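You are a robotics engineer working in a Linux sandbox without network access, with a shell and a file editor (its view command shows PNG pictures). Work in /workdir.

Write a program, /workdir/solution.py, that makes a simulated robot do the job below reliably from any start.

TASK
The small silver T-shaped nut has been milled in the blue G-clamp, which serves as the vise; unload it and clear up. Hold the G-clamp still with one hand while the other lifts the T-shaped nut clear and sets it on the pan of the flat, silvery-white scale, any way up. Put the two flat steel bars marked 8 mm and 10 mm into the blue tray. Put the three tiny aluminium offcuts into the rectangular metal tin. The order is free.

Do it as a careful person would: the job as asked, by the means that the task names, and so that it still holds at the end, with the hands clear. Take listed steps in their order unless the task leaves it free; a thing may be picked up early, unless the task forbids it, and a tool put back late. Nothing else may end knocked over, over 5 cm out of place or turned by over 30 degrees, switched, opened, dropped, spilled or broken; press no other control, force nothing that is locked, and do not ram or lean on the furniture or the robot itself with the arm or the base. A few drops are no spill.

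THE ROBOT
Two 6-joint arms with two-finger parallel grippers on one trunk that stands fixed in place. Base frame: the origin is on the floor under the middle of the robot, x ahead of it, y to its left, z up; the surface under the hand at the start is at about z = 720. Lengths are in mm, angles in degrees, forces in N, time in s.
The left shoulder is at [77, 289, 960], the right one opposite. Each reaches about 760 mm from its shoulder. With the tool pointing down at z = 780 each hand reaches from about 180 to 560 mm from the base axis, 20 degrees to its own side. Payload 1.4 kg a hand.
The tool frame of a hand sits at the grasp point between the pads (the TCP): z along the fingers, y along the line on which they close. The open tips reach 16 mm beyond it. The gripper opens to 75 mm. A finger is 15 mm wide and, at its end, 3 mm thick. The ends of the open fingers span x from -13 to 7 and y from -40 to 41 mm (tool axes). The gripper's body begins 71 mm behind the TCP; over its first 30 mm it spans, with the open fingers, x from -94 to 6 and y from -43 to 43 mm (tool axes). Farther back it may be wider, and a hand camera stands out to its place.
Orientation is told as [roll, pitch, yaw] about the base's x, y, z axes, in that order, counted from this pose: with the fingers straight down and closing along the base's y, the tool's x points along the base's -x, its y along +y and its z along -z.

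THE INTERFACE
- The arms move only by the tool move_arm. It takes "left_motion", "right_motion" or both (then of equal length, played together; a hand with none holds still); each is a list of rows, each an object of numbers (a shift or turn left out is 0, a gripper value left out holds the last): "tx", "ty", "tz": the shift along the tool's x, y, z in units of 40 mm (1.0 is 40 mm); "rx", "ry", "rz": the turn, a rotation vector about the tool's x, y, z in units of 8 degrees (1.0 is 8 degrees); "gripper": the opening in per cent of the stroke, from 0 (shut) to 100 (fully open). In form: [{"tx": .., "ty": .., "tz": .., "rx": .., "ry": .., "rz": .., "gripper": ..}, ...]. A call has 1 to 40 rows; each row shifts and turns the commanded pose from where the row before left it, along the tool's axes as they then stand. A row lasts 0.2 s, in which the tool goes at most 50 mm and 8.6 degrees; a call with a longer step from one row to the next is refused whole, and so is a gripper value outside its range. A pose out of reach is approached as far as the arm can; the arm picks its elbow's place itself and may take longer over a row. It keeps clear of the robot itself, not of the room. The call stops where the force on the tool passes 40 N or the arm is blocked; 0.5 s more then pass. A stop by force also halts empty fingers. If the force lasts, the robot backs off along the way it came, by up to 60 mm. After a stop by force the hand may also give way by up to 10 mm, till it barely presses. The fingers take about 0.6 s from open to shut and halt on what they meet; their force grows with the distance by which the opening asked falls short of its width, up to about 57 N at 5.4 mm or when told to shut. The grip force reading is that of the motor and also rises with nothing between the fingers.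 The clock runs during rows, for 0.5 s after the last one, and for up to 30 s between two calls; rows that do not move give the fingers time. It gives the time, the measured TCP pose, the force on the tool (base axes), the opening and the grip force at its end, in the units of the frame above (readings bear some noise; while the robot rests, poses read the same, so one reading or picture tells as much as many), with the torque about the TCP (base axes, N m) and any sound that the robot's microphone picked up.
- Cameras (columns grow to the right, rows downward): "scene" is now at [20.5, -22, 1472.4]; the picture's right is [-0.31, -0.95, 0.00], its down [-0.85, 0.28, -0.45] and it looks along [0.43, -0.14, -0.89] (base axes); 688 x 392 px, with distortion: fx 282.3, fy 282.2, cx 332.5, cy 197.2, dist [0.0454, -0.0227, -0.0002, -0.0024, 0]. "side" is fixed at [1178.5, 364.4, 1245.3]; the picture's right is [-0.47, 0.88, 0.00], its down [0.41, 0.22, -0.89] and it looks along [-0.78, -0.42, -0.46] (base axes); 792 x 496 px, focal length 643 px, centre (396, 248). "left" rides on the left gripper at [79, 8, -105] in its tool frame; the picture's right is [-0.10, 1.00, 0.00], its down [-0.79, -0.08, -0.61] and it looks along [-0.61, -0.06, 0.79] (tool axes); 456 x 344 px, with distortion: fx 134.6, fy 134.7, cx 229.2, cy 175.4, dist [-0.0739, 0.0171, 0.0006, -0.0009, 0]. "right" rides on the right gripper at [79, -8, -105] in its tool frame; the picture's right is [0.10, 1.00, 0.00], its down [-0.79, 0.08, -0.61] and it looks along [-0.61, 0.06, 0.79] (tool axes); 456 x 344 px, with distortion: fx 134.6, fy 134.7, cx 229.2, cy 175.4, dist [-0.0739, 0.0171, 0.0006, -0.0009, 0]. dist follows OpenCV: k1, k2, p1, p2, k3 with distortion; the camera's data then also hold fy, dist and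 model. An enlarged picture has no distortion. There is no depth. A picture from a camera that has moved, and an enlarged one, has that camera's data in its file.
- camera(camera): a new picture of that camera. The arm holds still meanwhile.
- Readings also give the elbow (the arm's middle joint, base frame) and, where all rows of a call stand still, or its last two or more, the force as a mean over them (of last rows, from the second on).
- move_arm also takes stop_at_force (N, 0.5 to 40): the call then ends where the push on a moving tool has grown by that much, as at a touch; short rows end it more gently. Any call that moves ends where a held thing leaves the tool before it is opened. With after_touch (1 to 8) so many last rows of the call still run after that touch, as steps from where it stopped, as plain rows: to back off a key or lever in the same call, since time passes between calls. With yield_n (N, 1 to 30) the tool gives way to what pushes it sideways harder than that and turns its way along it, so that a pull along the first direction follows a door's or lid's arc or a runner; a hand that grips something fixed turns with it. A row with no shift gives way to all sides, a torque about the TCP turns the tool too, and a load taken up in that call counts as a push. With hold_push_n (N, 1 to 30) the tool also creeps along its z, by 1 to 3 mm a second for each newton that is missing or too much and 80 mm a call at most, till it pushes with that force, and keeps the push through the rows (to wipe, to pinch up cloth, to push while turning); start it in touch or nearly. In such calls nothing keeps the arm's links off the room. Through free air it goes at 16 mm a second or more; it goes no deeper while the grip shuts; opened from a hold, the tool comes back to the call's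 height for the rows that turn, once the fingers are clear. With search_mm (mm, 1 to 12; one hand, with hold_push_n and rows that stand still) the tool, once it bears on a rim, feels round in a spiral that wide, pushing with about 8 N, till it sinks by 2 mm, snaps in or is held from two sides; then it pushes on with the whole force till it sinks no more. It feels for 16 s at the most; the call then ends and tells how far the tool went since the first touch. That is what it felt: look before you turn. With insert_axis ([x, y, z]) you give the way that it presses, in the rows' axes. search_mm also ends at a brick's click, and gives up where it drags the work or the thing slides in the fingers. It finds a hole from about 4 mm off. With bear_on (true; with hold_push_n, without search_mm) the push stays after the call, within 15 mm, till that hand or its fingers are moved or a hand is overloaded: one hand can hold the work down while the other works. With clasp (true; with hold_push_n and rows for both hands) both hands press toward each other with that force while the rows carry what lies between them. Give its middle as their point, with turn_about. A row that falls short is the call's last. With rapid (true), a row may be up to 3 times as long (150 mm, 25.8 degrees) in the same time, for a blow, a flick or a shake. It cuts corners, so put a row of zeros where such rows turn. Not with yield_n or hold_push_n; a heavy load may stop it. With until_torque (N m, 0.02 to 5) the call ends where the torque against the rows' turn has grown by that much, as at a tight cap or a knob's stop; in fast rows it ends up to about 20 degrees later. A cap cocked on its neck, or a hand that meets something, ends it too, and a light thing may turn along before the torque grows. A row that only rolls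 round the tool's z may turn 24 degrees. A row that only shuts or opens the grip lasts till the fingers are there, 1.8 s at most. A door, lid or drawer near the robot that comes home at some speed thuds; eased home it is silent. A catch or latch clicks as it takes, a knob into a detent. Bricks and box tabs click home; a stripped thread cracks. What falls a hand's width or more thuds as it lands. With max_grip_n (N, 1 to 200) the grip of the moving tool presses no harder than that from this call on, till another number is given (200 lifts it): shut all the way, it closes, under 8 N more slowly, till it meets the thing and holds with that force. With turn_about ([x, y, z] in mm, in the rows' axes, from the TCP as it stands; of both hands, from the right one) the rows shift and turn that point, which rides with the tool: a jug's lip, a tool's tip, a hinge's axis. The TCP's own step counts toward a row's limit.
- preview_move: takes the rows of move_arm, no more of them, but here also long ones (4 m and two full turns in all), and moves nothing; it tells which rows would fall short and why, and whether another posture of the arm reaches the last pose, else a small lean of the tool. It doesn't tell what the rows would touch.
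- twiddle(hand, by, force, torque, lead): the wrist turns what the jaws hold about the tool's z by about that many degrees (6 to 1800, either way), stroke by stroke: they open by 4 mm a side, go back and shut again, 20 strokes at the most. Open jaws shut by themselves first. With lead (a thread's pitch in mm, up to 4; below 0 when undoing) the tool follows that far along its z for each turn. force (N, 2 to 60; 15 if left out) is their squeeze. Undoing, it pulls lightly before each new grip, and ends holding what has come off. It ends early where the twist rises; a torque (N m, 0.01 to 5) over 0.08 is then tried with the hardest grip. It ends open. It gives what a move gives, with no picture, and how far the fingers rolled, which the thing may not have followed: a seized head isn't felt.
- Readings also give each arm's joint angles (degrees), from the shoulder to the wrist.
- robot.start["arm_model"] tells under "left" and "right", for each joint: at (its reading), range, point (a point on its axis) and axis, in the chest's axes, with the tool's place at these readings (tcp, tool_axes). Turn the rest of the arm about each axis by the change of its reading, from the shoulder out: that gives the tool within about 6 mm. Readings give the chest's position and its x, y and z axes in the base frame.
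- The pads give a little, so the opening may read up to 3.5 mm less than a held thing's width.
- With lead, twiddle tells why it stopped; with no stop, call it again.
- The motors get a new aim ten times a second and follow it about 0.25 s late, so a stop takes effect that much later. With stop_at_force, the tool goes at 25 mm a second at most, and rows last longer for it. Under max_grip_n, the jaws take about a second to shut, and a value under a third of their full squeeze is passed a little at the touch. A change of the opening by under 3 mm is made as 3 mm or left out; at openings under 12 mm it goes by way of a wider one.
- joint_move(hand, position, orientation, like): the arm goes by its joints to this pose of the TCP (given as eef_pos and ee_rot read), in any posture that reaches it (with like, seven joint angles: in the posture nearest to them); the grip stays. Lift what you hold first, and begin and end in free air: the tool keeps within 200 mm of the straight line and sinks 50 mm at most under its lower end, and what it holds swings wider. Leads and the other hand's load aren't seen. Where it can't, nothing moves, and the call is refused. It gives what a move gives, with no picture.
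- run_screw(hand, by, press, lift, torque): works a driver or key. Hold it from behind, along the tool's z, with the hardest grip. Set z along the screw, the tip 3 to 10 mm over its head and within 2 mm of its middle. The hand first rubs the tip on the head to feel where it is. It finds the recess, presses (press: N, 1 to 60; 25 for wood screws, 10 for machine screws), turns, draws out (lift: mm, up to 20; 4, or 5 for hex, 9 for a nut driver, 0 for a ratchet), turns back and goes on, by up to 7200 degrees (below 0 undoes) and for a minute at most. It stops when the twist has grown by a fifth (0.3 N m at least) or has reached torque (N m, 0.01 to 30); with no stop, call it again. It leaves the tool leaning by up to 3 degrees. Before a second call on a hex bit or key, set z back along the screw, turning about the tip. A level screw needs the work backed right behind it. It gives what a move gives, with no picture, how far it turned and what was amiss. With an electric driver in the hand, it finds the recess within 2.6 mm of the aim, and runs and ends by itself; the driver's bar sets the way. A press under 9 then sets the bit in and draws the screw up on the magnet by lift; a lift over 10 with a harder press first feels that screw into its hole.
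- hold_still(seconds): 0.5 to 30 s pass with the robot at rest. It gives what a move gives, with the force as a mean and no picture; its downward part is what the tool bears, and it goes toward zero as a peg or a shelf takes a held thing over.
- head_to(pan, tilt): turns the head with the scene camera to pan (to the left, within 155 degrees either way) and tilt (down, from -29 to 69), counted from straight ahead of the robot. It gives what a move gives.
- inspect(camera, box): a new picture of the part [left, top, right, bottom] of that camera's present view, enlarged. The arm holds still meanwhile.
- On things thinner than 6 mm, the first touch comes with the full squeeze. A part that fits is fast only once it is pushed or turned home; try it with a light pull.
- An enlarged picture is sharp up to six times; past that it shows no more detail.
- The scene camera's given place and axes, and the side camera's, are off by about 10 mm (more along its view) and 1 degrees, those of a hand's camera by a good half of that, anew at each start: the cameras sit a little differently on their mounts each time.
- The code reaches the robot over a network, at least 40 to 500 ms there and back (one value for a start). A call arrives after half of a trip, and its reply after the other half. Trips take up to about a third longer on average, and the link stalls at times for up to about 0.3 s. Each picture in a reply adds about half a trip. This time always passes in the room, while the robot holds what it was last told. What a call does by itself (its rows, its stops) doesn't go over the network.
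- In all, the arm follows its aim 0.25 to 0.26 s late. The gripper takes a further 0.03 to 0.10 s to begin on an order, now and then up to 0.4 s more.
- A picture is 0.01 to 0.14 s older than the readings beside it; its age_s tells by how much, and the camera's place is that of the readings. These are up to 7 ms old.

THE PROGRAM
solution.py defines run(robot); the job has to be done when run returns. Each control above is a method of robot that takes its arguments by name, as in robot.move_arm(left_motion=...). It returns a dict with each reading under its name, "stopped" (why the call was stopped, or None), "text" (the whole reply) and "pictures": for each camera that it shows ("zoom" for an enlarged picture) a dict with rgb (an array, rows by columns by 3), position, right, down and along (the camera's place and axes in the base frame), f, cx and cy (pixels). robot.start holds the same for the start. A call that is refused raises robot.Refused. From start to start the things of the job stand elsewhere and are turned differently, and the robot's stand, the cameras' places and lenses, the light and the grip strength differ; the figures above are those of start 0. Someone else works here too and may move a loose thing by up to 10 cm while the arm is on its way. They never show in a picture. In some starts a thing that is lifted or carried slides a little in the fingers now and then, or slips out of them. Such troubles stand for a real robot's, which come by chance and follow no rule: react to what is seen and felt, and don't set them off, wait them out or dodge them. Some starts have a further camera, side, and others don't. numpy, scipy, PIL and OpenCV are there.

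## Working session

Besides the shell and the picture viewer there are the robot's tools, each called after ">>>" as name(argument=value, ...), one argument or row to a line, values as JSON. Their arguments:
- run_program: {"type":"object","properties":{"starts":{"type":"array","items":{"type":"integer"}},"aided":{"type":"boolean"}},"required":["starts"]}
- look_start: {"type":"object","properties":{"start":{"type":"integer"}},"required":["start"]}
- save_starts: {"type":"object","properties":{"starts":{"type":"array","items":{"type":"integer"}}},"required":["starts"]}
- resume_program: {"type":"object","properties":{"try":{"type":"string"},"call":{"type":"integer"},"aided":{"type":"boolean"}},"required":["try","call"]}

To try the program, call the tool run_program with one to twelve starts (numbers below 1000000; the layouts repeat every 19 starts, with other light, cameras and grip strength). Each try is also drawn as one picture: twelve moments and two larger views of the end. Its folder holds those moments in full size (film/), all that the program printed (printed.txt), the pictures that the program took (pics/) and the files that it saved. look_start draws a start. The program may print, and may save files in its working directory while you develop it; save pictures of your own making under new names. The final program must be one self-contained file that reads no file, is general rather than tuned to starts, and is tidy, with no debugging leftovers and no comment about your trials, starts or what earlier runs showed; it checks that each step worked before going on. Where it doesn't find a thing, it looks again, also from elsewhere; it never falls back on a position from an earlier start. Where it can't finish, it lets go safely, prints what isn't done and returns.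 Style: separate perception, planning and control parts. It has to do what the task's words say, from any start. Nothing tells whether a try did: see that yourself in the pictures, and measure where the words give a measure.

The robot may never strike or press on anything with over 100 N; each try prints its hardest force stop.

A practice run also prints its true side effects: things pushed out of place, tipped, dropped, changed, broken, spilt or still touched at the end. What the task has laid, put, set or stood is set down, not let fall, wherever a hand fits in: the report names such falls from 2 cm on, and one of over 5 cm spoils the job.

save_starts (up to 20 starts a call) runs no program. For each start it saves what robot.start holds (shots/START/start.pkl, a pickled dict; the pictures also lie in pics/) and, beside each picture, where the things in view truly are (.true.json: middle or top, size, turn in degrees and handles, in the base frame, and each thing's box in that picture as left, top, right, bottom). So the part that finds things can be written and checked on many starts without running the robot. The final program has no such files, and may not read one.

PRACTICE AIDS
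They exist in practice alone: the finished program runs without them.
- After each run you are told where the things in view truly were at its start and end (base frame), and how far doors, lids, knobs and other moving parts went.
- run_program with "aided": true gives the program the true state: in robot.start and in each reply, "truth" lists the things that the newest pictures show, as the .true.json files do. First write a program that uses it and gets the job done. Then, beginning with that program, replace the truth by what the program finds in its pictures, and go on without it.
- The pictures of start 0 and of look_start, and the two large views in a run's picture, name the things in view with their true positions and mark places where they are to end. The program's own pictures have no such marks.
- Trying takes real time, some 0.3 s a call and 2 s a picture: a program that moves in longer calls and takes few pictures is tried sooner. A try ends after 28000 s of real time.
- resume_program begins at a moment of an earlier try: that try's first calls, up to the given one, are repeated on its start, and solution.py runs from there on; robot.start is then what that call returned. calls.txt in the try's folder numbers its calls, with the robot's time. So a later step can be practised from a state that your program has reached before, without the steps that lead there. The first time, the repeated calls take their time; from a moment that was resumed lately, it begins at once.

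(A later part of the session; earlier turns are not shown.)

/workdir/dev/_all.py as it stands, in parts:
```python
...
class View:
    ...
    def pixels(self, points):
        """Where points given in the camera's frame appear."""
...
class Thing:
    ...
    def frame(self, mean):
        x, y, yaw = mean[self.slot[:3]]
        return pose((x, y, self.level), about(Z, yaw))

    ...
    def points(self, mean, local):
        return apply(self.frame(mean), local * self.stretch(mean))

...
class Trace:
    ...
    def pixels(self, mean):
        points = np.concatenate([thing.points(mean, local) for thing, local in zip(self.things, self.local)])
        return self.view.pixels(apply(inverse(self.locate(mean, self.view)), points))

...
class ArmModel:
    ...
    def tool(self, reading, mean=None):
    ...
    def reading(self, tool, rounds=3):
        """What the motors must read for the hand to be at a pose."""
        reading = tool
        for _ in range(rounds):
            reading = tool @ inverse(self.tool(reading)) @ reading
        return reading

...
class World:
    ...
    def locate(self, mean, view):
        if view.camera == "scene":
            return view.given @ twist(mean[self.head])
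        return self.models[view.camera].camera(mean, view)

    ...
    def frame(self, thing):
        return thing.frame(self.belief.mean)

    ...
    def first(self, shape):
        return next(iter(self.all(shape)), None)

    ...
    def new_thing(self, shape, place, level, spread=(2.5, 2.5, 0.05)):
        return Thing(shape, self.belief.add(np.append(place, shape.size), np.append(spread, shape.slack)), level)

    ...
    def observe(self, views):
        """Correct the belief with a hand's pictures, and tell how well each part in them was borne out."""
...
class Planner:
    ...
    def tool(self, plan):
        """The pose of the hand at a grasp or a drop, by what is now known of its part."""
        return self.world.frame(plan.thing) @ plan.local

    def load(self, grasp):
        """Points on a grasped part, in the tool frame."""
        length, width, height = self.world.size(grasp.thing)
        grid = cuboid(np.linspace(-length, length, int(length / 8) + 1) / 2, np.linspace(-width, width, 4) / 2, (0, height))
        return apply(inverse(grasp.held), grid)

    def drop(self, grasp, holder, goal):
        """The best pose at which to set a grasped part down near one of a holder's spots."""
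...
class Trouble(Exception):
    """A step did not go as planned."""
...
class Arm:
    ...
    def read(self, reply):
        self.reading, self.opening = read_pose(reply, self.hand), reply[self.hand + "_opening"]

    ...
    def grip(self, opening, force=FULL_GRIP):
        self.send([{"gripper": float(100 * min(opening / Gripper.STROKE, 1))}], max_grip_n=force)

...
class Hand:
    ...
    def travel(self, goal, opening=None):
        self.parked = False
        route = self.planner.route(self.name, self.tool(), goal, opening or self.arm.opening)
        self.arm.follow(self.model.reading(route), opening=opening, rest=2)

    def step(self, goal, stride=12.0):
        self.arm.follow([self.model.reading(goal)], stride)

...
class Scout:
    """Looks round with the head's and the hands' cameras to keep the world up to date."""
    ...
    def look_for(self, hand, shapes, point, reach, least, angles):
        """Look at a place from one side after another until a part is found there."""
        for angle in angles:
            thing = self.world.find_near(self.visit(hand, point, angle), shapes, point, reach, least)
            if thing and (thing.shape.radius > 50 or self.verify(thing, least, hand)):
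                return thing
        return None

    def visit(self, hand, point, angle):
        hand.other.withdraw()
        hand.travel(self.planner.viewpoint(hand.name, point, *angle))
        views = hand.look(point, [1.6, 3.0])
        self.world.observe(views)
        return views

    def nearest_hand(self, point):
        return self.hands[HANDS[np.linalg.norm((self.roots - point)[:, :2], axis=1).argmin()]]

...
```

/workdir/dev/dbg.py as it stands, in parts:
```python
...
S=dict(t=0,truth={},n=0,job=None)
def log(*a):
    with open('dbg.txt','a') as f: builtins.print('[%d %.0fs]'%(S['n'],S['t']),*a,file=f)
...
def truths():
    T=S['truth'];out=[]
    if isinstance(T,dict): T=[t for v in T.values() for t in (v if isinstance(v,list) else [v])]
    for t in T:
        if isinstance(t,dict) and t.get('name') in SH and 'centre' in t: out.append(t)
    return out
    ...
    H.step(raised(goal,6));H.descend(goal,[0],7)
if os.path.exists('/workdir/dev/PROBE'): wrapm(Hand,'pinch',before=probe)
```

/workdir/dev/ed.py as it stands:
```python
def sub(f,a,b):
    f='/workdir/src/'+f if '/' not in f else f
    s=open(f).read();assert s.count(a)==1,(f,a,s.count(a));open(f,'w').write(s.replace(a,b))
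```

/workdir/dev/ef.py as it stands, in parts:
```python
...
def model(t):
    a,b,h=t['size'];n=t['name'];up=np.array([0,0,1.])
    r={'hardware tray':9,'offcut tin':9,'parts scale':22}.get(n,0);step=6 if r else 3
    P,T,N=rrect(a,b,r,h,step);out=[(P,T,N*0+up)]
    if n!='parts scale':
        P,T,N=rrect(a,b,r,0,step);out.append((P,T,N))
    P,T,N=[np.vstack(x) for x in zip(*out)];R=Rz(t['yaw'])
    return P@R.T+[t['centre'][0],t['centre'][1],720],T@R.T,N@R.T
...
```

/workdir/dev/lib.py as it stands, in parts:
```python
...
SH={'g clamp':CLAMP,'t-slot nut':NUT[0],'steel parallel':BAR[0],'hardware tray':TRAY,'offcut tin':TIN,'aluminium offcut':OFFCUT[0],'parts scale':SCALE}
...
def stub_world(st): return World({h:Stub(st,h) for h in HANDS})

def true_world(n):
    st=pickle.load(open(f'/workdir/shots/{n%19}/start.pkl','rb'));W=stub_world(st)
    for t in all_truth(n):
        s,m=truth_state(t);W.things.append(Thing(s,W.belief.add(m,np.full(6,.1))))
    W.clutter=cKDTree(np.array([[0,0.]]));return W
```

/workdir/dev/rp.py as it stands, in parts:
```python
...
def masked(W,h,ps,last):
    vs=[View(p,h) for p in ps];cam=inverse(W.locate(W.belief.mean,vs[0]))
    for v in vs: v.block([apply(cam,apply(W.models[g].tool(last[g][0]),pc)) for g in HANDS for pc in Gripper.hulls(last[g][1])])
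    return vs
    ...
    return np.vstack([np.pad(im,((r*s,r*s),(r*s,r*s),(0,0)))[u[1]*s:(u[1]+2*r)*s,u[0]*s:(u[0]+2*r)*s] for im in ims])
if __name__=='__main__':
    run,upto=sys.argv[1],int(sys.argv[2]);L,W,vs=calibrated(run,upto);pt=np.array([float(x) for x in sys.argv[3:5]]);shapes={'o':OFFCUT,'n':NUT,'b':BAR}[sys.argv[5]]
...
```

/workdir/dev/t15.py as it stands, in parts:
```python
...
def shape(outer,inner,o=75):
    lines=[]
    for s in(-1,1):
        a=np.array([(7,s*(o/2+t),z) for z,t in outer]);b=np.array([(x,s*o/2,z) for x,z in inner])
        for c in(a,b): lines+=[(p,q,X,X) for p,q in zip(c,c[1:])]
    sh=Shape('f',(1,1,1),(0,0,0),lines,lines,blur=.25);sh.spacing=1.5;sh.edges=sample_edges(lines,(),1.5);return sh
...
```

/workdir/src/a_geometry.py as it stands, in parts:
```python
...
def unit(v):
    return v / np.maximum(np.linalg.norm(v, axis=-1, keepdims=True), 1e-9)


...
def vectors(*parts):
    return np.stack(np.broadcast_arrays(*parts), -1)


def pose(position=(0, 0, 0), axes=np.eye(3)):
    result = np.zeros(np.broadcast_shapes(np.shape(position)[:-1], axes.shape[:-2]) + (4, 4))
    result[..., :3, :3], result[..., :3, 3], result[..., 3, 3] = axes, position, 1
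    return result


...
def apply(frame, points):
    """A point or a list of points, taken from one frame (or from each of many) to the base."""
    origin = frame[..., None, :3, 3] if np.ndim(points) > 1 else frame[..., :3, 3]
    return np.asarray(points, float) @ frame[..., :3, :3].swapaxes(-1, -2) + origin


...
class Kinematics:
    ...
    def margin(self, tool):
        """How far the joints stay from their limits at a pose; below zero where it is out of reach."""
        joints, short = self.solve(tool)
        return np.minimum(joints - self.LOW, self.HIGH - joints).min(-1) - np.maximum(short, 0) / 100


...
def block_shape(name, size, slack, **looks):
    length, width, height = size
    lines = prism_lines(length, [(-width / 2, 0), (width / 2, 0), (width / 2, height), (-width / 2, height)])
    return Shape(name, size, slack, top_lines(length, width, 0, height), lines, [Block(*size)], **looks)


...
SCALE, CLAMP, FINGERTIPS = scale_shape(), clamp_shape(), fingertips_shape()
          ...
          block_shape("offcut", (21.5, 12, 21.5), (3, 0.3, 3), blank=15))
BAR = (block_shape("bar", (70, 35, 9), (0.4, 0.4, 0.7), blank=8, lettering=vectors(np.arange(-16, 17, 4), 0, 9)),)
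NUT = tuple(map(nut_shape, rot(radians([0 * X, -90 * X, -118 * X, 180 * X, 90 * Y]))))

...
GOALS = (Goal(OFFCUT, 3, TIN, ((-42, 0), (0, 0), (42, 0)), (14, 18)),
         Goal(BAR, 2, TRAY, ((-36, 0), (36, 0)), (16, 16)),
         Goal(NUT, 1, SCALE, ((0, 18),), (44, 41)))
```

```bash
cd /workdir; grep -n "slot\b\|slot\[" src/*.py | grep -v "def \(tie\|fade\|reset\|loosen\)" | cut -c1-170; grep -ln "slot" dev/*.py
```

```text
src/c_belief.py:6:    def __init__(self, shape, slot, level=BENCH):
src/c_belief.py:7:        self.shape, self.slot, self.level, self.stowed = shape, slot, level, False
src/c_belief.py:10:        x, y, yaw = mean[self.slot[:3]]
src/c_belief.py:14:        return mean[self.slot[3:]] / self.shape.size
src/c_belief.py:30:        over = np.abs(local[..., :2]) - mean[self.slot[3:5]] / 2
src/c_belief.py:108:        slot = len(self.mean) + np.arange(len(deviation))
src/c_belief.py:109:        self.mean = np.append(self.mean, np.zeros(len(slot)))
src/c_belief.py:110:        self.covariance = np.pad(self.covariance, (0, len(slot)))
src/c_belief.py:111:        self.reset(slot, mean, deviation)
src/c_belief.py:112:        return slot
src/c_belief.py:118:        mixing[np.ix_(slot, sources)] = slopes.T / 1e-5
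src/c_belief.py:126:        self.mean[slot] *= kept
src/c_belief.py:127:        self.covariance[slot] *= kept
src/c_belief.py:128:        self.covariance[:, slot] *= kept
src/c_belief.py:129:        self.loosen(slot, np.sqrt(1 - kept ** 2) * deviation)
src/c_belief.py:132:        self.mean[slot] = mean
src/c_belief.py:133:        self.covariance[slot] = self.covariance[:, slot] = 0
src/c_belief.py:134:        self.loosen(slot, deviation)
src/c_belief.py:137:        self.covariance[slot, slot] += np.square(deviation)
src/c_belief.py:144:        active = np.concatenate([camera_slots] + [thing.slot for thing in things]).astype(int)
src/c_belief.py:162:                mean[thing.slot[3:]] = np.clip(mean[thing.slot[3:]], *thing.shape.size_range)
src/d_world.py:149:        return self.belief.mean[thing.slot[3:]]
src/d_world.py:183:        self.belief.tie(thing.slot[:3], seen_place, self.camera_slots(view))
src/d_world.py:189:        self.belief.tie(thing.slot[:2], lambda mean: (holder.frame(mean) @ local)[:2, 3], holder.slot[:3])
src/d_world.py:222:        shape, top = thing.shape, thing.level + mean[thing.slot[5]]
src/g_job.py:321:            self.world.belief.loosen(plan.hold.thing.slot[:3], [3, 3, 0.05])
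src/g_job.py:322:            self.world.belief.loosen(thing.slot[:3], [1.5, 1.5, 0.03])
dev/_all.py
dev/dbg.py
dev/ds.py
dev/lib.py
dev/p2.py
dev/p5.py
dev/rp.py
dev/sol_v1.py
dev/t24.py
dev/t31.py
dev/t32.py
dev/t8.py
```

```bash
cd /workdir; cp -r src src_v3; cat > /tmp/e1.py <<'EOF'
import sys; sys.path.insert(0,'/workdir/dev')
from ed import sub
sub('a_geometry.py','''BAR = (block_shape("bar", (70, 35, 9), (0.4, 0.4, 0.7), blank=8, lettering=vectors(np.arange(-16, 17, 4), 0, 9)),)''',
'''BAR = (block_shape("bar", (70, 35, 9), (0.4, 0.4, 0.7), blank=8, lettering=vectors(np.arange(-16, 17, 4), 0, 9)),
       block_shape("bar", (70, 9, 35), (0.4, 0.7, 0.4), blank=8))''')
EOF
python3 /tmp/e1.py
cat >> dev/dbg.py <<'EOF'
if os.path.exists('/workdir/dev/DROP'): exec(open('/workdir/dev/drop.py').read())
EOF
cat > dev/drop.py <<'EOF'
# practice only: let parts fall next to other things, to get pictures of awkward poses
MODE=open('/workdir/dev/DROP').read().split()
RNG=np.random.default_rng();BUD=Counter();_deliver=Job.deliver
def deliver(J,hand,drop,goal):
    name=goal.shapes[0].name;W=J.world
    if BUD[name]>={'offcut':int(MODE[1]),'bar':int(MODE[2]),'nut':int(MODE[3])}[name]: return _deliver(J,hand,drop,goal)
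    BUD[name]+=1;tool=hand.tool();load=J.planner.load(hand.grasp);mid=apply(tool,load.mean(0))
    for _ in range(200):
        if name=='nut': target=mid[:2]+RNG.uniform(-22,22,2)
        else:
            other=RNG.choice([t for t in W.things if t.shape.radius>50]+[W.first(CLAMP)]*2)
            p=other.points(W.belief.mean,other.shape.outline.point);target=p[RNG.integers(len(p)),:2]
            target=target+unit(target-W.frame(other)[:2,3])*RNG.uniform(0,22 if name=='bar' else 8)
        T=pose(np.append(target-mid[:2],0))@tool
        if np.linalg.norm(target-mid[:2])<230 and 300<target[0]<640 and hand.model.kinematics.margin(hand.model.reading(T))>.1: break
    else: T=tool
    if name=='nut': hand.step(T)
    else: hand.travel(T)
    hand.arm.grip(75);hand.grasp=None;J.scout.dropped=name;log('DROPPED',name,target.round())
    raise Trouble('test drop')
Job.deliver=deliver
_work=Job.work
def work(J):
    name=getattr(J.scout,'dropped',None)
    if name:
        J.failures=Counter();goal=[g for g in GOALS if g.shapes[0].name==name][0];p=J.last_seen[goal];h=J.scout.nearest_hand(p);J.scout.dropped=None;n0=S['n']
        for a in (Scout.ANGLES+Scout.CLOSE_ANGLES if MODE[0]=='data' else Scout.ANGLES[:1]): J.scout.visit(h,p,a)
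        c=[t for t in truths() if SH[t['name']].name==name]
        t=min(c,key=lambda t:np.linalg.norm(np.array(t['centre'][:2])-p[:2])) if c else None
        log('DATA',n0,S['n'],name,p[:2].round(),t and {k:t[k] for k in ('centre','yaw','tilt','foot_top_z')})
        if MODE[0]=='data': pickle.dump((n0,S['n'],name,p,t,J.world),open('data_%03d.pkl'%S['n'],'wb'))
    _work(J)
Job.work=work
Job.ROUNDS=24
if MODE[0]=='data':
    def search(Sc,shapes,last_seen=None):
        return None if last_seen is None else Sc.look_for(Sc.nearest_hand(last_seen),shapes,last_seen,140,LIKELY,Sc.ANGLES[:1])
    Scout.search=search
    def work(J,_w=work):
        try: _w(J)
        except Trouble: raise
        else: J.failures=Counter({g:9 for g in GOALS})
    Job.work=work
    _pa=Job.put_one_away
    def pa(J,goal):
        r=_pa(J,goal)
        if not r:
            J.stowed[goal].append((goal.shapes[0],pose((300,0,0))));J.last_seen.pop(goal,None);log('GIVEN UP');return True
        return r
    Job.put_one_away=pa
EOF
echo "data 1 4 3" > dev/DROP; python3 - <<'EOF'
import sys; sys.path.insert(0,'/workdir/dev')
import dbg,pickle
W=dbg.true_world(0)
try:
    s=pickle.dumps(W);print(len(s))
except Exception as e: print('ERR',e)
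EOF
```

```text
357074
```

>>> run_program(
  starts=[2022,2024,2025,2027,2028,2030],
  aided=true,
)

```text
start 2022: the program ran to its end; ended at 624 s after 351 calls; force stops 0; side effects: tnut was dropped, not set down; t-slot nut was let fall 6 cm into its place; picture: runs/023_start2022/film.png
truly, at the start (base frame, mm): g clamp middle [500.0, -86.0, 733.0], turned 0.0 degrees; t-slot nut middle [552.0, -99.0, 729.0], turned -90.0 degrees; parts scale pan top [460.0, -418.0, 738.0], turned 0.0 degrees; steel parallel middle [358.0, 25.0, 725.0], turned 23.0 degrees; hardware tray middle [408.0, -222.0, 735.0], turned 8.0 degrees; steel parallel middle [546.0, -281.0, 724.0], turned -177.0 degrees; aluminium offcut middle [645.0, 293.0, 726.0], turned -108.0 degrees; offcut tin middle [450.0, 191.0, 745.0], turned -17.0 degrees; aluminium offcut middle [380.0, 91.0, 726.0], turned 39.0 degrees; aluminium offcut middle [505.0, 37.0, 726.0], turned -141.0 degrees; parts scale middle [460.0, -436.0, 729.0], turned 0.0 degrees
truly, at the end (base frame, mm): g clamp middle [501.0, -90.0, 733.0], turned -3.0 degrees; t-slot nut middle [534.0, -80.0, 730.0], turned 106.0 degrees; parts scale pan top [460.0, -418.0, 738.0], turned 0.0 degrees; steel parallel middle [530.0, -17.0, 725.0], turned -1.0 degrees; hardware tray middle [404.0, -229.0, 735.0], turned 3.0 degrees; steel parallel middle [366.0, -314.0, 724.0], turned -169.0 degrees; aluminium offcut middle [537.0, 210.0, 730.0], turned -103.0 degrees; offcut tin middle [536.0, 210.0, 745.0], turned -16.0 degrees; aluminium offcut middle [502.0, 222.0, 730.0], turned -16.0 degrees; aluminium offcut middle [473.0, 102.0, 731.0], turned 123.0 degrees
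truly, parts that move: parts scale tare button slides from 0 (shut) to 2 (open) mm: -0 at the start, -0 to -0 on the way, -0 at the end
Setback: test drop.
Setback: test drop.
Setback: test drop.
No way was found to take the bar to the tray.
Setback: test drop.
No way was found to take the bar to the tray.
No way was found to take the bar to the tray.
Setback: test drop.
Done: 3 x offcut to the tin.
Done: 2 x bar to the tray.
Done: 1 x nut to the scale.

start 2024: the program ran to its end; ended at 1211 s after 707 calls; force stops 0; side effects: tnut was dropped, not set down; t-slot nut was let fall 6 cm into its place; picture: runs/023_start2024/film.png
truly, at the start (base frame, mm): g clamp middle [450.0, -184.0, 733.0], turned 0.0 degrees; t-slot nut middle [502.0, -197.0, 729.0], turned -90.0 degrees; parts scale pan top [410.0, -516.0, 738.0], turned 0.0 degrees; steel parallel middle [295.0, -52.0, 725.0], turned -104.0 degrees; hardware tray middle [340.0, -332.0, 735.0], turned 15.0 degrees; steel parallel middle [475.0, -336.0, 724.0], turned -65.0 degrees; aluminium offcut middle [521.0, 50.0, 726.0], turned 33.0 degrees; offcut tin middle [339.0, 226.0, 745.0], turned 110.0 degrees; aluminium offcut middle [411.0, 39.0, 726.0], turned 113.0 degrees; aluminium offcut middle [457.0, 24.0, 726.0], turned -125.0 degrees; spanner middle [610.0, -284.0, 725.0], turned -78.0 degrees; parts scale middle [410.0, -534.0, 729.0], turned 0.0 degrees
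truly, at the end (base frame, mm): g clamp middle [452.0, -183.0, 734.0], turned 1.0 degrees; t-slot nut middle [440.0, -182.0, 736.0], turned 140.0 degrees; parts scale pan top [410.0, -516.0, 738.0], turned 0.0 degrees; steel parallel middle [383.0, -142.0, 725.0], turned -112.0 degrees; hardware tray middle [340.0, -332.0, 735.0], turned 15.0 degrees; steel parallel middle [455.0, -120.0, 732.0], turned -79.0 degrees; aluminium offcut middle [341.0, 224.0, 730.0], turned 83.0 degrees; offcut tin middle [339.0, 226.0, 745.0], turned 110.0 degrees; aluminium offcut middle [321.0, 265.0, 730.0], turned 119.0 degrees; aluminium offcut middle [350.0, 190.0, 730.0], turned -160.0 degrees; parts scale middle [410.0, -534.0, 729.0], turned 0.0 degrees
truly, parts that move: parts scale tare button slides from 0 (shut) to 2 (open) mm: -0 at the start, -0 to -0 on the way, -0 at the end
Setback: test drop.
Setback: test drop.
Setback: test drop.
Setback: the bar is not where it was.
Setback: the bar is not where it was.
Setback: the bar is not where it was.
Setback: test drop.
Setback: the bar is not where it was.
Setback: the bar is not where it was.
Setback: test drop.
Setback: the bar is not where it was.
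Setback: the bar is not where it was.
Setback: test drop.
Setback: test drop.
Done: 3 x offcut to the tin.
Done: 2 x bar to the tray.
Done: 1 x nut to the scale.

start 2025: the program ran to its end; ended at 1390 s after 692 calls; force stops 0; side effects: none; picture: runs/023_start2025/film.png
truly, at the start (base frame, mm): g clamp middle [500.0, -53.0, 733.0], turned 0.0 degrees; t-slot nut middle [552.0, -66.0, 729.0], turned -90.0 degrees; parts scale pan top [460.0, -385.0, 738.0], turned 0.0 degrees; steel parallel middle [445.0, 49.0, 725.0], turned 125.0 degrees; hardware tray middle [399.0, -185.0, 735.0], turned 173.0 degrees; steel parallel middle [559.0, -186.0, 724.0], turned -81.0 degrees; aluminium offcut middle [585.0, 114.0, 726.0], turned -140.0 degrees; offcut tin middle [470.0, 255.0, 745.0], turned -136.0 degrees; aluminium offcut middle [534.0, 31.0, 726.0], turned -35.0 degrees; aluminium offcut middle [346.0, 204.0, 726.0], turned -99.0 degrees; parts scale middle [460.0, -403.0, 729.0], turned 0.0 degrees; spanner middle [660.0, -153.0, 725.0], turned -78.0 degrees; parts scale tare button middle [515.0, -489.0, 739.0], slid to -0.0 (shut 0.0, open 2.0)
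truly, at the end (base frame, mm): g clamp middle [500.0, -59.0, 733.0], turned 1.0 degrees; t-slot nut middle [461.0, -386.0, 747.0], turned -104.0 degrees; parts scale pan top [460.0, -385.0, 738.0], turned 0.0 degrees; steel parallel middle [516.0, -182.0, 725.0], turned 131.0 degrees; hardware tray middle [397.0, -188.0, 735.0], turned 173.0 degrees; steel parallel middle [485.0, -109.0, 739.0], turned -103.0 degrees; aluminium offcut middle [473.0, 254.0, 730.0], turned 169.0 degrees; offcut tin middle [472.0, 253.0, 745.0], turned -136.0 degrees; aluminium offcut middle [443.0, 227.0, 730.0], turned 38.0 degrees; aluminium offcut middle [498.0, 281.0, 730.0], turned 43.0 degrees
truly, parts that move: parts scale tare button slides from 0 (shut) to 2 (open) mm: -0 at the start, -0 to -0 on the way, -0 at the end
Setback: test drop.
Setback: test drop.
Setback: test drop.
Setback: test drop.
Setback: the bar is not where it was.
Setback: test drop.
Setback: test drop.
Setback: test drop.
Setback: the right hand met something on its way down.
Setback: the right hand met something on its way down.
Setback: the right hand met something on its way down.
Done: 3 x offcut to the tin.
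Done: 2 x bar to the tray.
Done: 1 x nut to the scale.

start 2027: the program ran to its end; ended at 571 s after 274 calls; force stops 0; side effects: parallel is still touched; offcut was dropped, not set down; aluminium offcut was let fall 5 cm into its place; picture: runs/023_start2027/film.png
truly, at the start (base frame, mm): g clamp middle [450.0, -189.0, 733.0], turned 0.0 degrees; t-slot nut middle [502.0, -202.0, 729.0], turned -90.0 degrees; parts scale pan top [410.0, -521.0, 738.0], turned 0.0 degrees; steel parallel middle [280.0, -196.0, 725.0], turned 93.0 degrees; hardware tray middle [360.0, -354.0, 735.0], turned 0.0 degrees; steel parallel middle [479.0, -356.0, 724.0], turned 94.0 degrees; aluminium offcut middle [639.0, 9.0, 726.0], turned 159.0 degrees; offcut tin middle [493.0, 116.0, 745.0], turned 14.0 degrees; aluminium offcut middle [513.0, -8.0, 726.0], turned -17.0 degrees; aluminium offcut middle [278.0, 20.0, 726.0], turned 9.0 degrees; parts scale middle [410.0, -539.0, 729.0], turned 0.0 degrees; spanner middle [610.0, -288.0, 725.0], turned -78.0 degrees
truly, at the end (base frame, mm): g clamp middle [449.0, -188.0, 734.0], turned 0.0 degrees; t-slot nut middle [502.0, -202.0, 729.0], turned -90.0 degrees; parts scale pan top [410.0, -521.0, 738.0], turned 0.0 degrees; steel parallel middle [276.0, -197.0, 794.0], turned 94.0 degrees; hardware tray middle [360.0, -354.0, 735.0], turned 0.0 degrees; steel parallel middle [365.0, -182.0, 735.0], turned 46.0 degrees; aluminium offcut middle [531.0, 131.0, 730.0], turned 122.0 degrees; offcut tin middle [493.0, 116.0, 745.0], turned 14.0 degrees; aluminium offcut middle [491.0, 117.0, 730.0], turned -19.0 degrees; aluminium offcut middle [393.0, 57.0, 731.0], turned 158.0 degrees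; spanner middle [610.0, -288.0, 725.0], turned -78.0 degrees; parts scale middle [410.0, -539.0, 729.0], turned 0.0 degrees
truly, parts that move: parts scale tare button slides from 0 (shut) to 2 (open) mm: -0 at the start, -0 to -0 on the way, -0 at the end
Setback: test drop.
Setback: test drop.
Setback: test drop.
Setback: the right hand met something on its way down.
g.py", line 91, in main
    try: G['run'](R)
         ~~~~~~~~^^^
  File "/workdir/dev/_all.py", line 1924, in run
    Job(robot).run()
    ~~~~~~~~~~~~~~^^
  File "/workdir/dev/_all.py", line 1756, in run
    self.attempt(self.work)
    ~~~~~~~~~~~~^^^^^^^^^^^
  File "/workdir/dev/dbg.py", line 81, in att
    action(*a);return True
    ~~~~~~^^^^
  File "<string>", line 40, in work
  File "<string>", line 32, in work
  File "/workdir/dev/_all.py", line 1799, in work
    if not self.put_one_away(goal):
           ~~~~~~~~~~~~~~~~~^^^^^^
  File "<string>", line 46, in pa
  File "/workdir/dev/_all.py", line 1823, in put_one_away
    self.carry_out(plan, goal)
    ~~~~~~~~~~~~~~^^^^^^^^^^^^
  File "/workdir/dev/_all.py", line 1855, in carry_out
    holder = self.deliver(hand, plan.drop, goal)
  File "<string>", line 12, in deliver
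AttributeError: 'NoneType' object has no attribute 'points'

start 2028: the program ran to its end; ended at 1231 s after 659 calls; force stops 0; side effects: tnut was dropped, not set down; t-slot nut was let fall 5 cm into its place; picture: runs/023_start2028/film.png
truly, at the start (base frame, mm): g clamp middle [500.0, -63.0, 733.0], turned 0.0 degrees; t-slot nut middle [552.0, -76.0, 729.0], turned -90.0 degrees; parts scale pan top [460.0, -395.0, 738.0], turned 0.0 degrees; steel parallel middle [330.0, 19.0, 725.0], turned 162.0 degrees; hardware tray middle [368.0, -192.0, 735.0], turned 7.0 degrees; steel parallel middle [522.0, -213.0, 724.0], turned -42.0 degrees; aluminium offcut middle [644.0, 184.0, 726.0], turned -47.0 degrees; offcut tin middle [540.0, 386.0, 745.0], turned 26.0 degrees; aluminium offcut middle [515.0, 145.0, 726.0], turned -4.0 degrees; aluminium offcut middle [468.0, 225.0, 726.0], turned -123.0 degrees; parts scale middle [460.0, -413.0, 729.0], turned 0.0 degrees; spanner middle [660.0, -163.0, 725.0], turned -78.0 degrees
truly, at the end (base frame, mm): g clamp middle [500.0, -62.0, 733.0], turned -2.0 degrees; t-slot nut middle [539.0, -75.0, 729.0], turned -84.0 degrees; parts scale pan top [460.0, -395.0, 738.0], turned 0.0 degrees; steel parallel middle [398.0, -201.0, 729.0], turned -174.0 degrees; hardware tray middle [366.0, -203.0, 735.0], turned 3.0 degrees; steel parallel middle [433.0, -110.0, 735.0], turned -88.0 degrees; aluminium offcut middle [576.0, 404.0, 730.0], turned 20.0 degrees; offcut tin middle [540.0, 386.0, 745.0], turned 26.0 degrees; aluminium offcut middle [538.0, 385.0, 730.0], turned 7.0 degrees; aluminium offcut middle [506.0, 368.0, 730.0], turned -165.0 degrees
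truly, parts that move: parts scale tare button slides from 0 (shut) to 2 (open) mm: -0 at the start, -0 to -0 on the way, -0 at the end
Setback: test drop.
Setback: test drop.
Setback: test drop.
Setback: test drop.
Setback: test drop.
Setback: test drop.
Setback: the left hand met something on its way down.
Setback: the left hand met something on its way down.
Setback: the left hand met something on its way down.
Setback: the left hand met something on its way down.
Setback: the left hand met something on its way down.
Setback: the left hand met something on its way down.
Setback: the left hand met something on its way down.
Done: 3 x offcut to the tin.
Done: 2 x bar to the tray.
NOT DONE: 1 x nut to the scale.

start 2030: the program ran to its end; ended at 864 s after 518 calls; force stops 0; side effects: tnut was dropped, not set down; t-slot nut was let fall 6 cm into its place; picture: runs/023_start2030/film.png
truly, at the start (base frame, mm): g clamp middle [500.0, -64.0, 733.0], turned 0.0 degrees; t-slot nut middle [552.0, -77.0, 729.0], turned -90.0 degrees; parts scale pan top [460.0, -396.0, 738.0], turned 0.0 degrees; steel parallel middle [345.0, -117.0, 725.0], turned 114.0 degrees; hardware tray middle [410.0, -229.0, 735.0], turned 0.0 degrees; steel parallel middle [562.0, -249.0, 724.0], turned 133.0 degrees; aluminium offcut middle [654.0, 194.0, 726.0], turned -108.0 degrees; offcut tin middle [536.0, 244.0, 745.0], turned -73.0 degrees; aluminium offcut middle [507.0, 26.0, 726.0], turned -27.0 degrees; aluminium offcut middle [407.0, 208.0, 726.0], turned -42.0 degrees; parts scale middle [460.0, -414.0, 729.0], turned 0.0 degrees; spanner middle [660.0, -164.0, 725.0], turned -78.0 degrees; parts scale tare button middle [515.0, -500.0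, 739.0], slid to -0.0 (shut 0.0, open 2.0)
truly, at the end (base frame, mm): g clamp middle [500.0, -66.0, 733.0], turned -3.0 degrees; t-slot nut middle [598.0, -108.0, 730.0], turned 49.0 degrees; parts scale pan top [460.0, -396.0, 738.0], turned 0.0 degrees; steel parallel middle [377.0, -230.0, 729.0], turned -90.0 degrees; hardware tray middle [410.0, -235.0, 735.0], turned 0.0 degrees; steel parallel middle [406.0, -302.0, 751.0], turned 125.0 degrees; aluminium offcut middle [537.0, 243.0, 730.0], turned -80.0 degrees; offcut tin middle [536.0, 244.0, 745.0], turned -73.0 degrees; aluminium offcut middle [548.0, 207.0, 730.0], turned 17.0 degrees; aluminium offcut middle [523.0, 280.0, 730.0], turned -152.0 degrees
truly, parts that move: parts scale tare button slides from 0 (shut) to 2 (open) mm: -0 at the start, -0 to -0 on the way, -0 at the end
Setback: test drop.
Setback: test drop.
Setback: test drop.
Setback: test drop.
Setback: test drop.
Setback: test drop.
Setback: test drop.
Done: 3 x offcut to the tin.
Done: 2 x bar to the tray.
Done: 1 x nut to the scale.
```

```bash
cd /workdir; for f in runs/023*/dbg.txt; do echo "== ${f:14:4}"; awk '/DATA/{print; n=1; next} n&&/admit (left|right)/&&n<3{print; n++} /GIVEN|No way|met some|not where/{print} /TAKE/&&n{print;n=0}' $f | sed "s/'//g; s/centre: //; s/foot_top_z: //; s/PRINT Setback: //; s/want 1 cands //" | cut -c1-140 | uniq -f2; done
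```

```text
== 2022
[73 129s] DATA 58 73 offcut [471. 132.] {[473.0, 102.0, 731.0], yaw: 123.0, tilt: 90, [720.0, 742.0]}
[94 139s] TAKE offcut left c0.1 l23 r0 s1 m5 o46 w22
[134 220s] GIVEN UP
[165 286s] DATA 150 165 bar [ 482. -123.] {[487.0, -148.0, 724.0], yaw: -173.0, tilt: 180, [720.0, 728.0]}
[186 296s] TAKE bar right c0.1 l23 r0 s0 m66 o58 w35
[215 369s] DATA 200 215 bar [537. -23.] {[530.0, -17.0, 725.0], yaw: -1.0, tilt: 0, [720.0, 730.0]}
[232 381s] PRINT No way was found to take the bar to the tray.
[232 381s] TAKE bar right c7.7 l3 r3 s0 m36 o46 w34
[261 447s] DATA 246 261 bar [ 378. -304.] {[366.0, -314.0, 724.0], yaw: -169.0, tilt: 0, [720.0, 728.0]}
[282 456s] PRINT No way was found to take the bar to the tray.
[282 456s] GIVEN UP
[282 456s] PRINT No way was found to take the bar to the tray.
[282 456s] GIVEN UP
[282 456s] TAKE clamp left c10.8 l50 r17 s-34 m16 o44 w21
[325 580s] DATA 310 325 nut [538. -89.] {[534.0, -80.0, 730.0], yaw: 106.0, tilt: 117, [716.0, 744.0]}
[349 611s] admit right nut 0.47#3 0.37#3 0.35#1@4 0.35 -> 
[349 611s] GIVEN UP
== 2024
[73 124s] DATA 58 73 offcut [345. 145.] {[374.0, 51.0, 726.0], yaw: 77.0, tilt: 180, [720.0, 732.0]}
[94 134s] TAKE offcut left c0.1 l13 r0 s2 m63 o46 w22
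[185 309s] DATA 170 185 bar [ 394. -172.] {[375.0, -157.0, 732.0], yaw: -114.0, tilt: 11, [720.0, 744.0]}
[205 319s] TAKE bar right c0.1 l11 r0 s0 m51 o59 w35
[234 383s] DATA 219 234 bar [ 356. -216.] {[332.0, -231.0, 724.0], yaw: -72.0, tilt: 0, [720.0, 728.0]}
[251 393s] TAKE bar right c13.6 l25 r-2 s0 m40 o42 w34
[254 414s] the bar is not where it was.
[375 629s] DATA 360 375 nut [ 516. -178.] {[479.0, -169.0, 731.0], yaw: -69.0, tilt: 90, [720.0, 742.0]}
[396 639s] TAKE bar right c17.3 l12 r-4 s0 m47 o42 w34
[399 660s] the bar is not where it was.
[477 780s] DATA 462 477 bar [ 449. -133.] {[456.0, -132.0, 734.0], yaw: -81.0, tilt: 17, [720.0, 748.0]}
[498 790s] TAKE bar right c6.6 l14 r0 s2 m51 o55 w34
[501 810s] the bar is not where it was.
[556 884s] GIVEN UP
[609 1007s] DATA 594 609 nut [ 477. -188.] {[466.0, -177.0, 733.0], yaw: 155.0, tilt: 90, [720.0, 746.0]}
[633 1034s] admit right nut 0.70#4 0.42#1 0.35#3 0.35#3 -> [ 463. -175.]#4(-3.3 2.3 1°)
[638 1072s] TAKE clamp left c5.4 l51 r-6 s0 m30 o32 w11
[682 1166s] DATA 667 682 nut [ 454. -178.] {[440.0, -182.0, 736.0], yaw: 140.0, tilt: 110, [717.0, 755.0]}
[705 1196s] admit right nut 0.47#1 0.43#2 0.39#3 0.36#4 -> 
[705 1196s] GIVEN UP
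== 2025
[73 137s] DATA 58 73 offcut [503.   0.] {[497.0, 37.0, 726.0], yaw: -155.0, tilt: 180, [720.0, 732.0]}
[93 149s] TAKE offcut left c0.0 l20 r0 s-1 m36 o44 w19
[184 349s] DATA 169 184 bar [459. -78.] {[479.0, -98.0, 740.0], yaw: -100.0, tilt: 26, [720.0, 760.0]}
[204 360s] TAKE bar right c0.1 l17 r0 s0 m15 o57 w34
[236 443s] DATA 221 236 bar [ 357. -125.] {[368.0, -91.0, 725.0], yaw: 135.0, tilt: 0, [720.0, 730.0]}
[253 454s] TAKE bar left c2.2 l43 r-1 s0 m57 o53 w34
[284 534s] DATA 269 284 bar [ 486. -185.] {[515.0, -181.0, 740.0], yaw: 130.0, tilt: 24, [720.0, 760.0]}
[304 545s] TAKE bar left c1.4 l31 r-1 s0 m54 o55 w35
[307 566s] the bar is not where it was.
[330 597s] GIVEN UP
[373 708s] DATA 358 373 nut [544. -62.] {[557.0, -83.0, 729.0], yaw: -69.0, tilt: 0, [720.0, 738.0]}
[390 720s] TAKE clamp left c6.3 l50 r17 s-11 m38 o44 w21
[433 837s] DATA 418 433 nut [ 562. -102.] {[535.0, -107.0, 729.0], yaw: -92.0, tilt: 0, [720.0, 738.0]}
[453 849s] TAKE clamp left c3.8 l12 r-15 s33 m45 o42 w21
[496 964s] DATA 481 496 nut [ 530. -128.] {[523.0, -122.0, 729.0], yaw: -92.0, tilt: 0, [720.0, 738.0]}
[516 975s] TAKE clamp left c3.4 l51 r-6 s0 m44 o31 w11
[538 1044s] the right hand met something on its way down.
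== 2027
[73 158s] DATA 58 73 offcut [423.  66.] {[393.0, 57.0, 731.0], yaw: 158.0, tilt: 90, [720.0, 742.0]}
[93 170s] TAKE offcut left c0.0 l20 r0 s0 m24 o40 w16
[137 289s] GIVEN UP
[166 354s] DATA 151 166 bar [ 431. -230.] {[480.0, -250.0, 729.0], yaw: 49.0, tilt: 173, [720.0, 737.0]}
[186 366s] TAKE bar right c1.4 l34 r0 s2 m53 o59 w34
[215 453s] DATA 200 215 bar [ 368. -222.] {[365.0, -182.0, 735.0], yaw: 46.0, tilt: 163, [720.0, 751.0]}
[232 465s] TAKE bar right c6.6 l10 r2 s0 m28 o43 w34
[242 511s] the right hand met something on its way down.
== 2028
[74 121s] DATA 59 74 offcut [620. 375.] {[668.0, 309.0, 726.0], yaw: 40.0, tilt: 0, [720.0, 732.0]}
[94 131s] TAKE offcut left c0.0 l19 r0 s0 m56 o42 w18
[185 293s] DATA 170 185 bar [ 500. -111.] {[508.0, -135.0, 724.0], yaw: -20.0, tilt: 0, [720.0, 728.0]}
[205 304s] TAKE bar right c0.0 l19 r0 s0 m45 o58 w35
[234 369s] DATA 219 234 bar [464. -84.] {[461.0, -117.0, 731.0], yaw: 176.0, tilt: 9, [720.0, 741.0]}
[251 380s] TAKE bar right c21.5 l11 r4 s0 m51 o46 w35
[282 446s] DATA 267 282 bar [ 366. -132.] {[332.0, -101.0, 725.0], yaw: -148.0, tilt: 180, [720.0, 730.0]}
[302 455s] TAKE bar right c2.9 l6 r0 s-7 m26 o58 w35
[331 523s] DATA 316 331 bar [439. -94.] {[431.0, -101.0, 738.0], yaw: -76.0, tilt: 22, [720.0, 756.0]}
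[351 533s] TAKE bar right c0.2 l16 r0 s0 m45 o55 w34
[371 572s] GIVEN UP
[417 683s] DATA 402 417 nut [546. -70.] {[539.0, -75.0, 729.0], yaw: -84.0, tilt: 0, [720.0, 738.0]}
[434 694s] TAKE clamp left c2.0 l49 r-2 s0 m43 o32 w11
[445 744s] the left hand met something on its way down.
== 2030
[73 118s] DATA 58 73 offcut [455. -46.] {[394.0, -38.0, 726.0], yaw: 27.0, tilt: 0, [720.0, 732.0]}
[94 129s] TAKE offcut left c0.5 l33 r1 s0 m23 o46 w22
[186 295s] DATA 171 186 bar [ 405. -288.] {[406.0, -296.0, 751.0], yaw: 125.0, tilt: 14, [738.0, 764.0]}
[206 303s] TAKE bar right c0.0 l17 r0 s0 m31 o58 w34
[237 372s] DATA 222 237 bar [430. -90.] {[431.0, -113.0, 737.0], yaw: 87.0, tilt: 19, [720.0, 753.0]}
[257 398s] admit right bar 0.81 0.50 0.38 0.33 -> [ 432. -111.](1.3 1.7 -2°)
[263 408s] TAKE bar right c12.2 l8 r0 s16 m12 o67 w34
[292 459s] DATA 277 292 bar [ 420. -184.] {[358.0, -137.0, 725.0], yaw: -82.0, tilt: 0, [720.0, 730.0]}
[313 468s] TAKE bar right c0.0 l17 r0 s0 m43 o57 w34
[342 537s] DATA 327 342 bar [ 462. -108.] {[447.0, -146.0, 725.0], yaw: -28.0, tilt: 180, [720.0, 730.0]}
[362 547s] TAKE bar left c5.1 l40 r-1 s0 m45 o52 w35
[383 592s] GIVEN UP
[425 687s] DATA 410 425 nut [565. -81.] {[540.0, -86.0, 733.0], yaw: -171.0, tilt: 90, [720.0, 746.0]}
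[445 712s] admit right nut 0.66#4 0.47#1 0.42#1 0.41#3 -> [541. -86.]#4(0.6 0.4 -179°)
[450 745s] TAKE clamp left c12.1 l47 r-18 s10 m54 o41 w21
[492 826s] DATA 477 492 nut [534. -97.] {[598.0, -108.0, 730.0], yaw: 49.0, tilt: 117, [716.0, 744.0]}
[516 852s] admit right nut 0.39#1 0.37#2 0.32#4 0.32 -> 
[516 852s] GIVEN UP
```

```bash
cd /workdir; rm dev/DROP; cat > dev/fd.py <<'EOF'
"""fallen-part data"""
from rp import *
ALL=[TRAY,TIN,SCALE,CLAMP,*OFFCUT,*BAR,*NUT]
def same(s):
    c=[a for a in ALL if a.name==s.name and np.abs(a.size-s.size).max()<.6 and np.abs(a.rest-s.rest).max()<.1];return c[0]
def build(runs):
    out=[]
    for d in runs:
        L=load(d.split('/')[-1]);LL=looks(L)
        for f in sorted(glob.glob(d+'/data_*.pkl')):
            n0,n1,name,p,t,W=pickle.load(open(f,'rb'))
            known=[(ALL.index(same(th.shape)),W.belief.mean[th.slot],th.level,th.stowed) for th in W.things]
            T=[x for x in (L[n1][2].get('truth') or [])]
            out.append(dict(id=d[-4:]+'_%d'%n1,name=name,p=p,t=t,known=known,start={k:v for k,v in L[0][2].items()},mean=W.belief.mean[:W.lasting],cov=W.belief.covariance[:W.lasting,:W.lasting],
               looks=[(h,ps,last) for i,h,ps,last in LL if n0<i<=n1],truth=T))
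    return out
def world_of(D):
    W=stub_world(D['start']);W.belief.mean=D['mean'].copy();W.belief.covariance=D['cov'].copy()
    for k,m,level,st in D['known']:
        th=W.new_thing(ALL[k],m[:3],level,(1.5,1.5,.02));W.belief.mean[th.slot[3:6]]=m[3:6];th.stowed=st;W.things.append(th)
    W.clutter=cKDTree(np.array([[0,0.]]))
    # offset of the believed world from the true one, near the dropped part
    o=[(np.linalg.norm(W.frame(th)[:2,3]-D['t']['centre'][:2]),W.frame(th)[:2,3]-x['centre'][:2]) for th in W.things for x in D['truth'] if th.shape.radius>50 and SH.get(x['name']) is th.shape]
    D['at']=np.array(D['t']['centre'])+np.append(min(o,key=lambda a:a[0])[1] if o else [0,0],0)
    return W
def look(W,D,k):
    h,ps,last=D['looks'][k];vs=masked(W,h,ps,last);W.observe(vs);return vs
if __name__=='__main__':
    os.makedirs('/tmp/fd',exist_ok=True)
    for D in build(sys.argv[1:]): pickle.dump(D,open('/tmp/fd/%s.pkl'%D['id'],'wb'))
def get(i): return pickle.load(open('/tmp/fd/%s.pkl'%i,'rb'))
IDS=sorted(f[8:-4] for f in glob.glob('/tmp/fd/*.pkl'))
EOF
python3 dev/fd.py runs/023_start*; cat > dev/fv.py <<'EOF'
from fd import *
rows=[]
for i in sys.argv[1:]:
    D=get(i);W=world_of(D);row=[]
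    for k in range(5):
        v=look(W,D,k)[1];u=v.pixels(apply(inverse(W.locate(W.belief.mean,v)),D['at'])).astype(int);u=np.clip(u,0,v.size-1);r=45 if D['name']!='bar' else 90
        im=np.pad(v.rgb[...,::-1],((r,r),(r,r),(0,0)))[u[1]:u[1]+2*r,u[0]:u[0]+2*r];row.append(cv2.resize(im,(180,180),interpolation=cv2.INTER_CUBIC))
    row=np.hstack(row);cv2.putText(row,i,(2,12),0,.45,(0,0,255));rows.append(row)
cv2.imwrite('/tmp/m.png',np.vstack(rows))
EOF
ls /tmp/fd | wc -l; python3 dev/fv.py 2022_325 2030_492 2024_682 2024_609
```

```text
35
```

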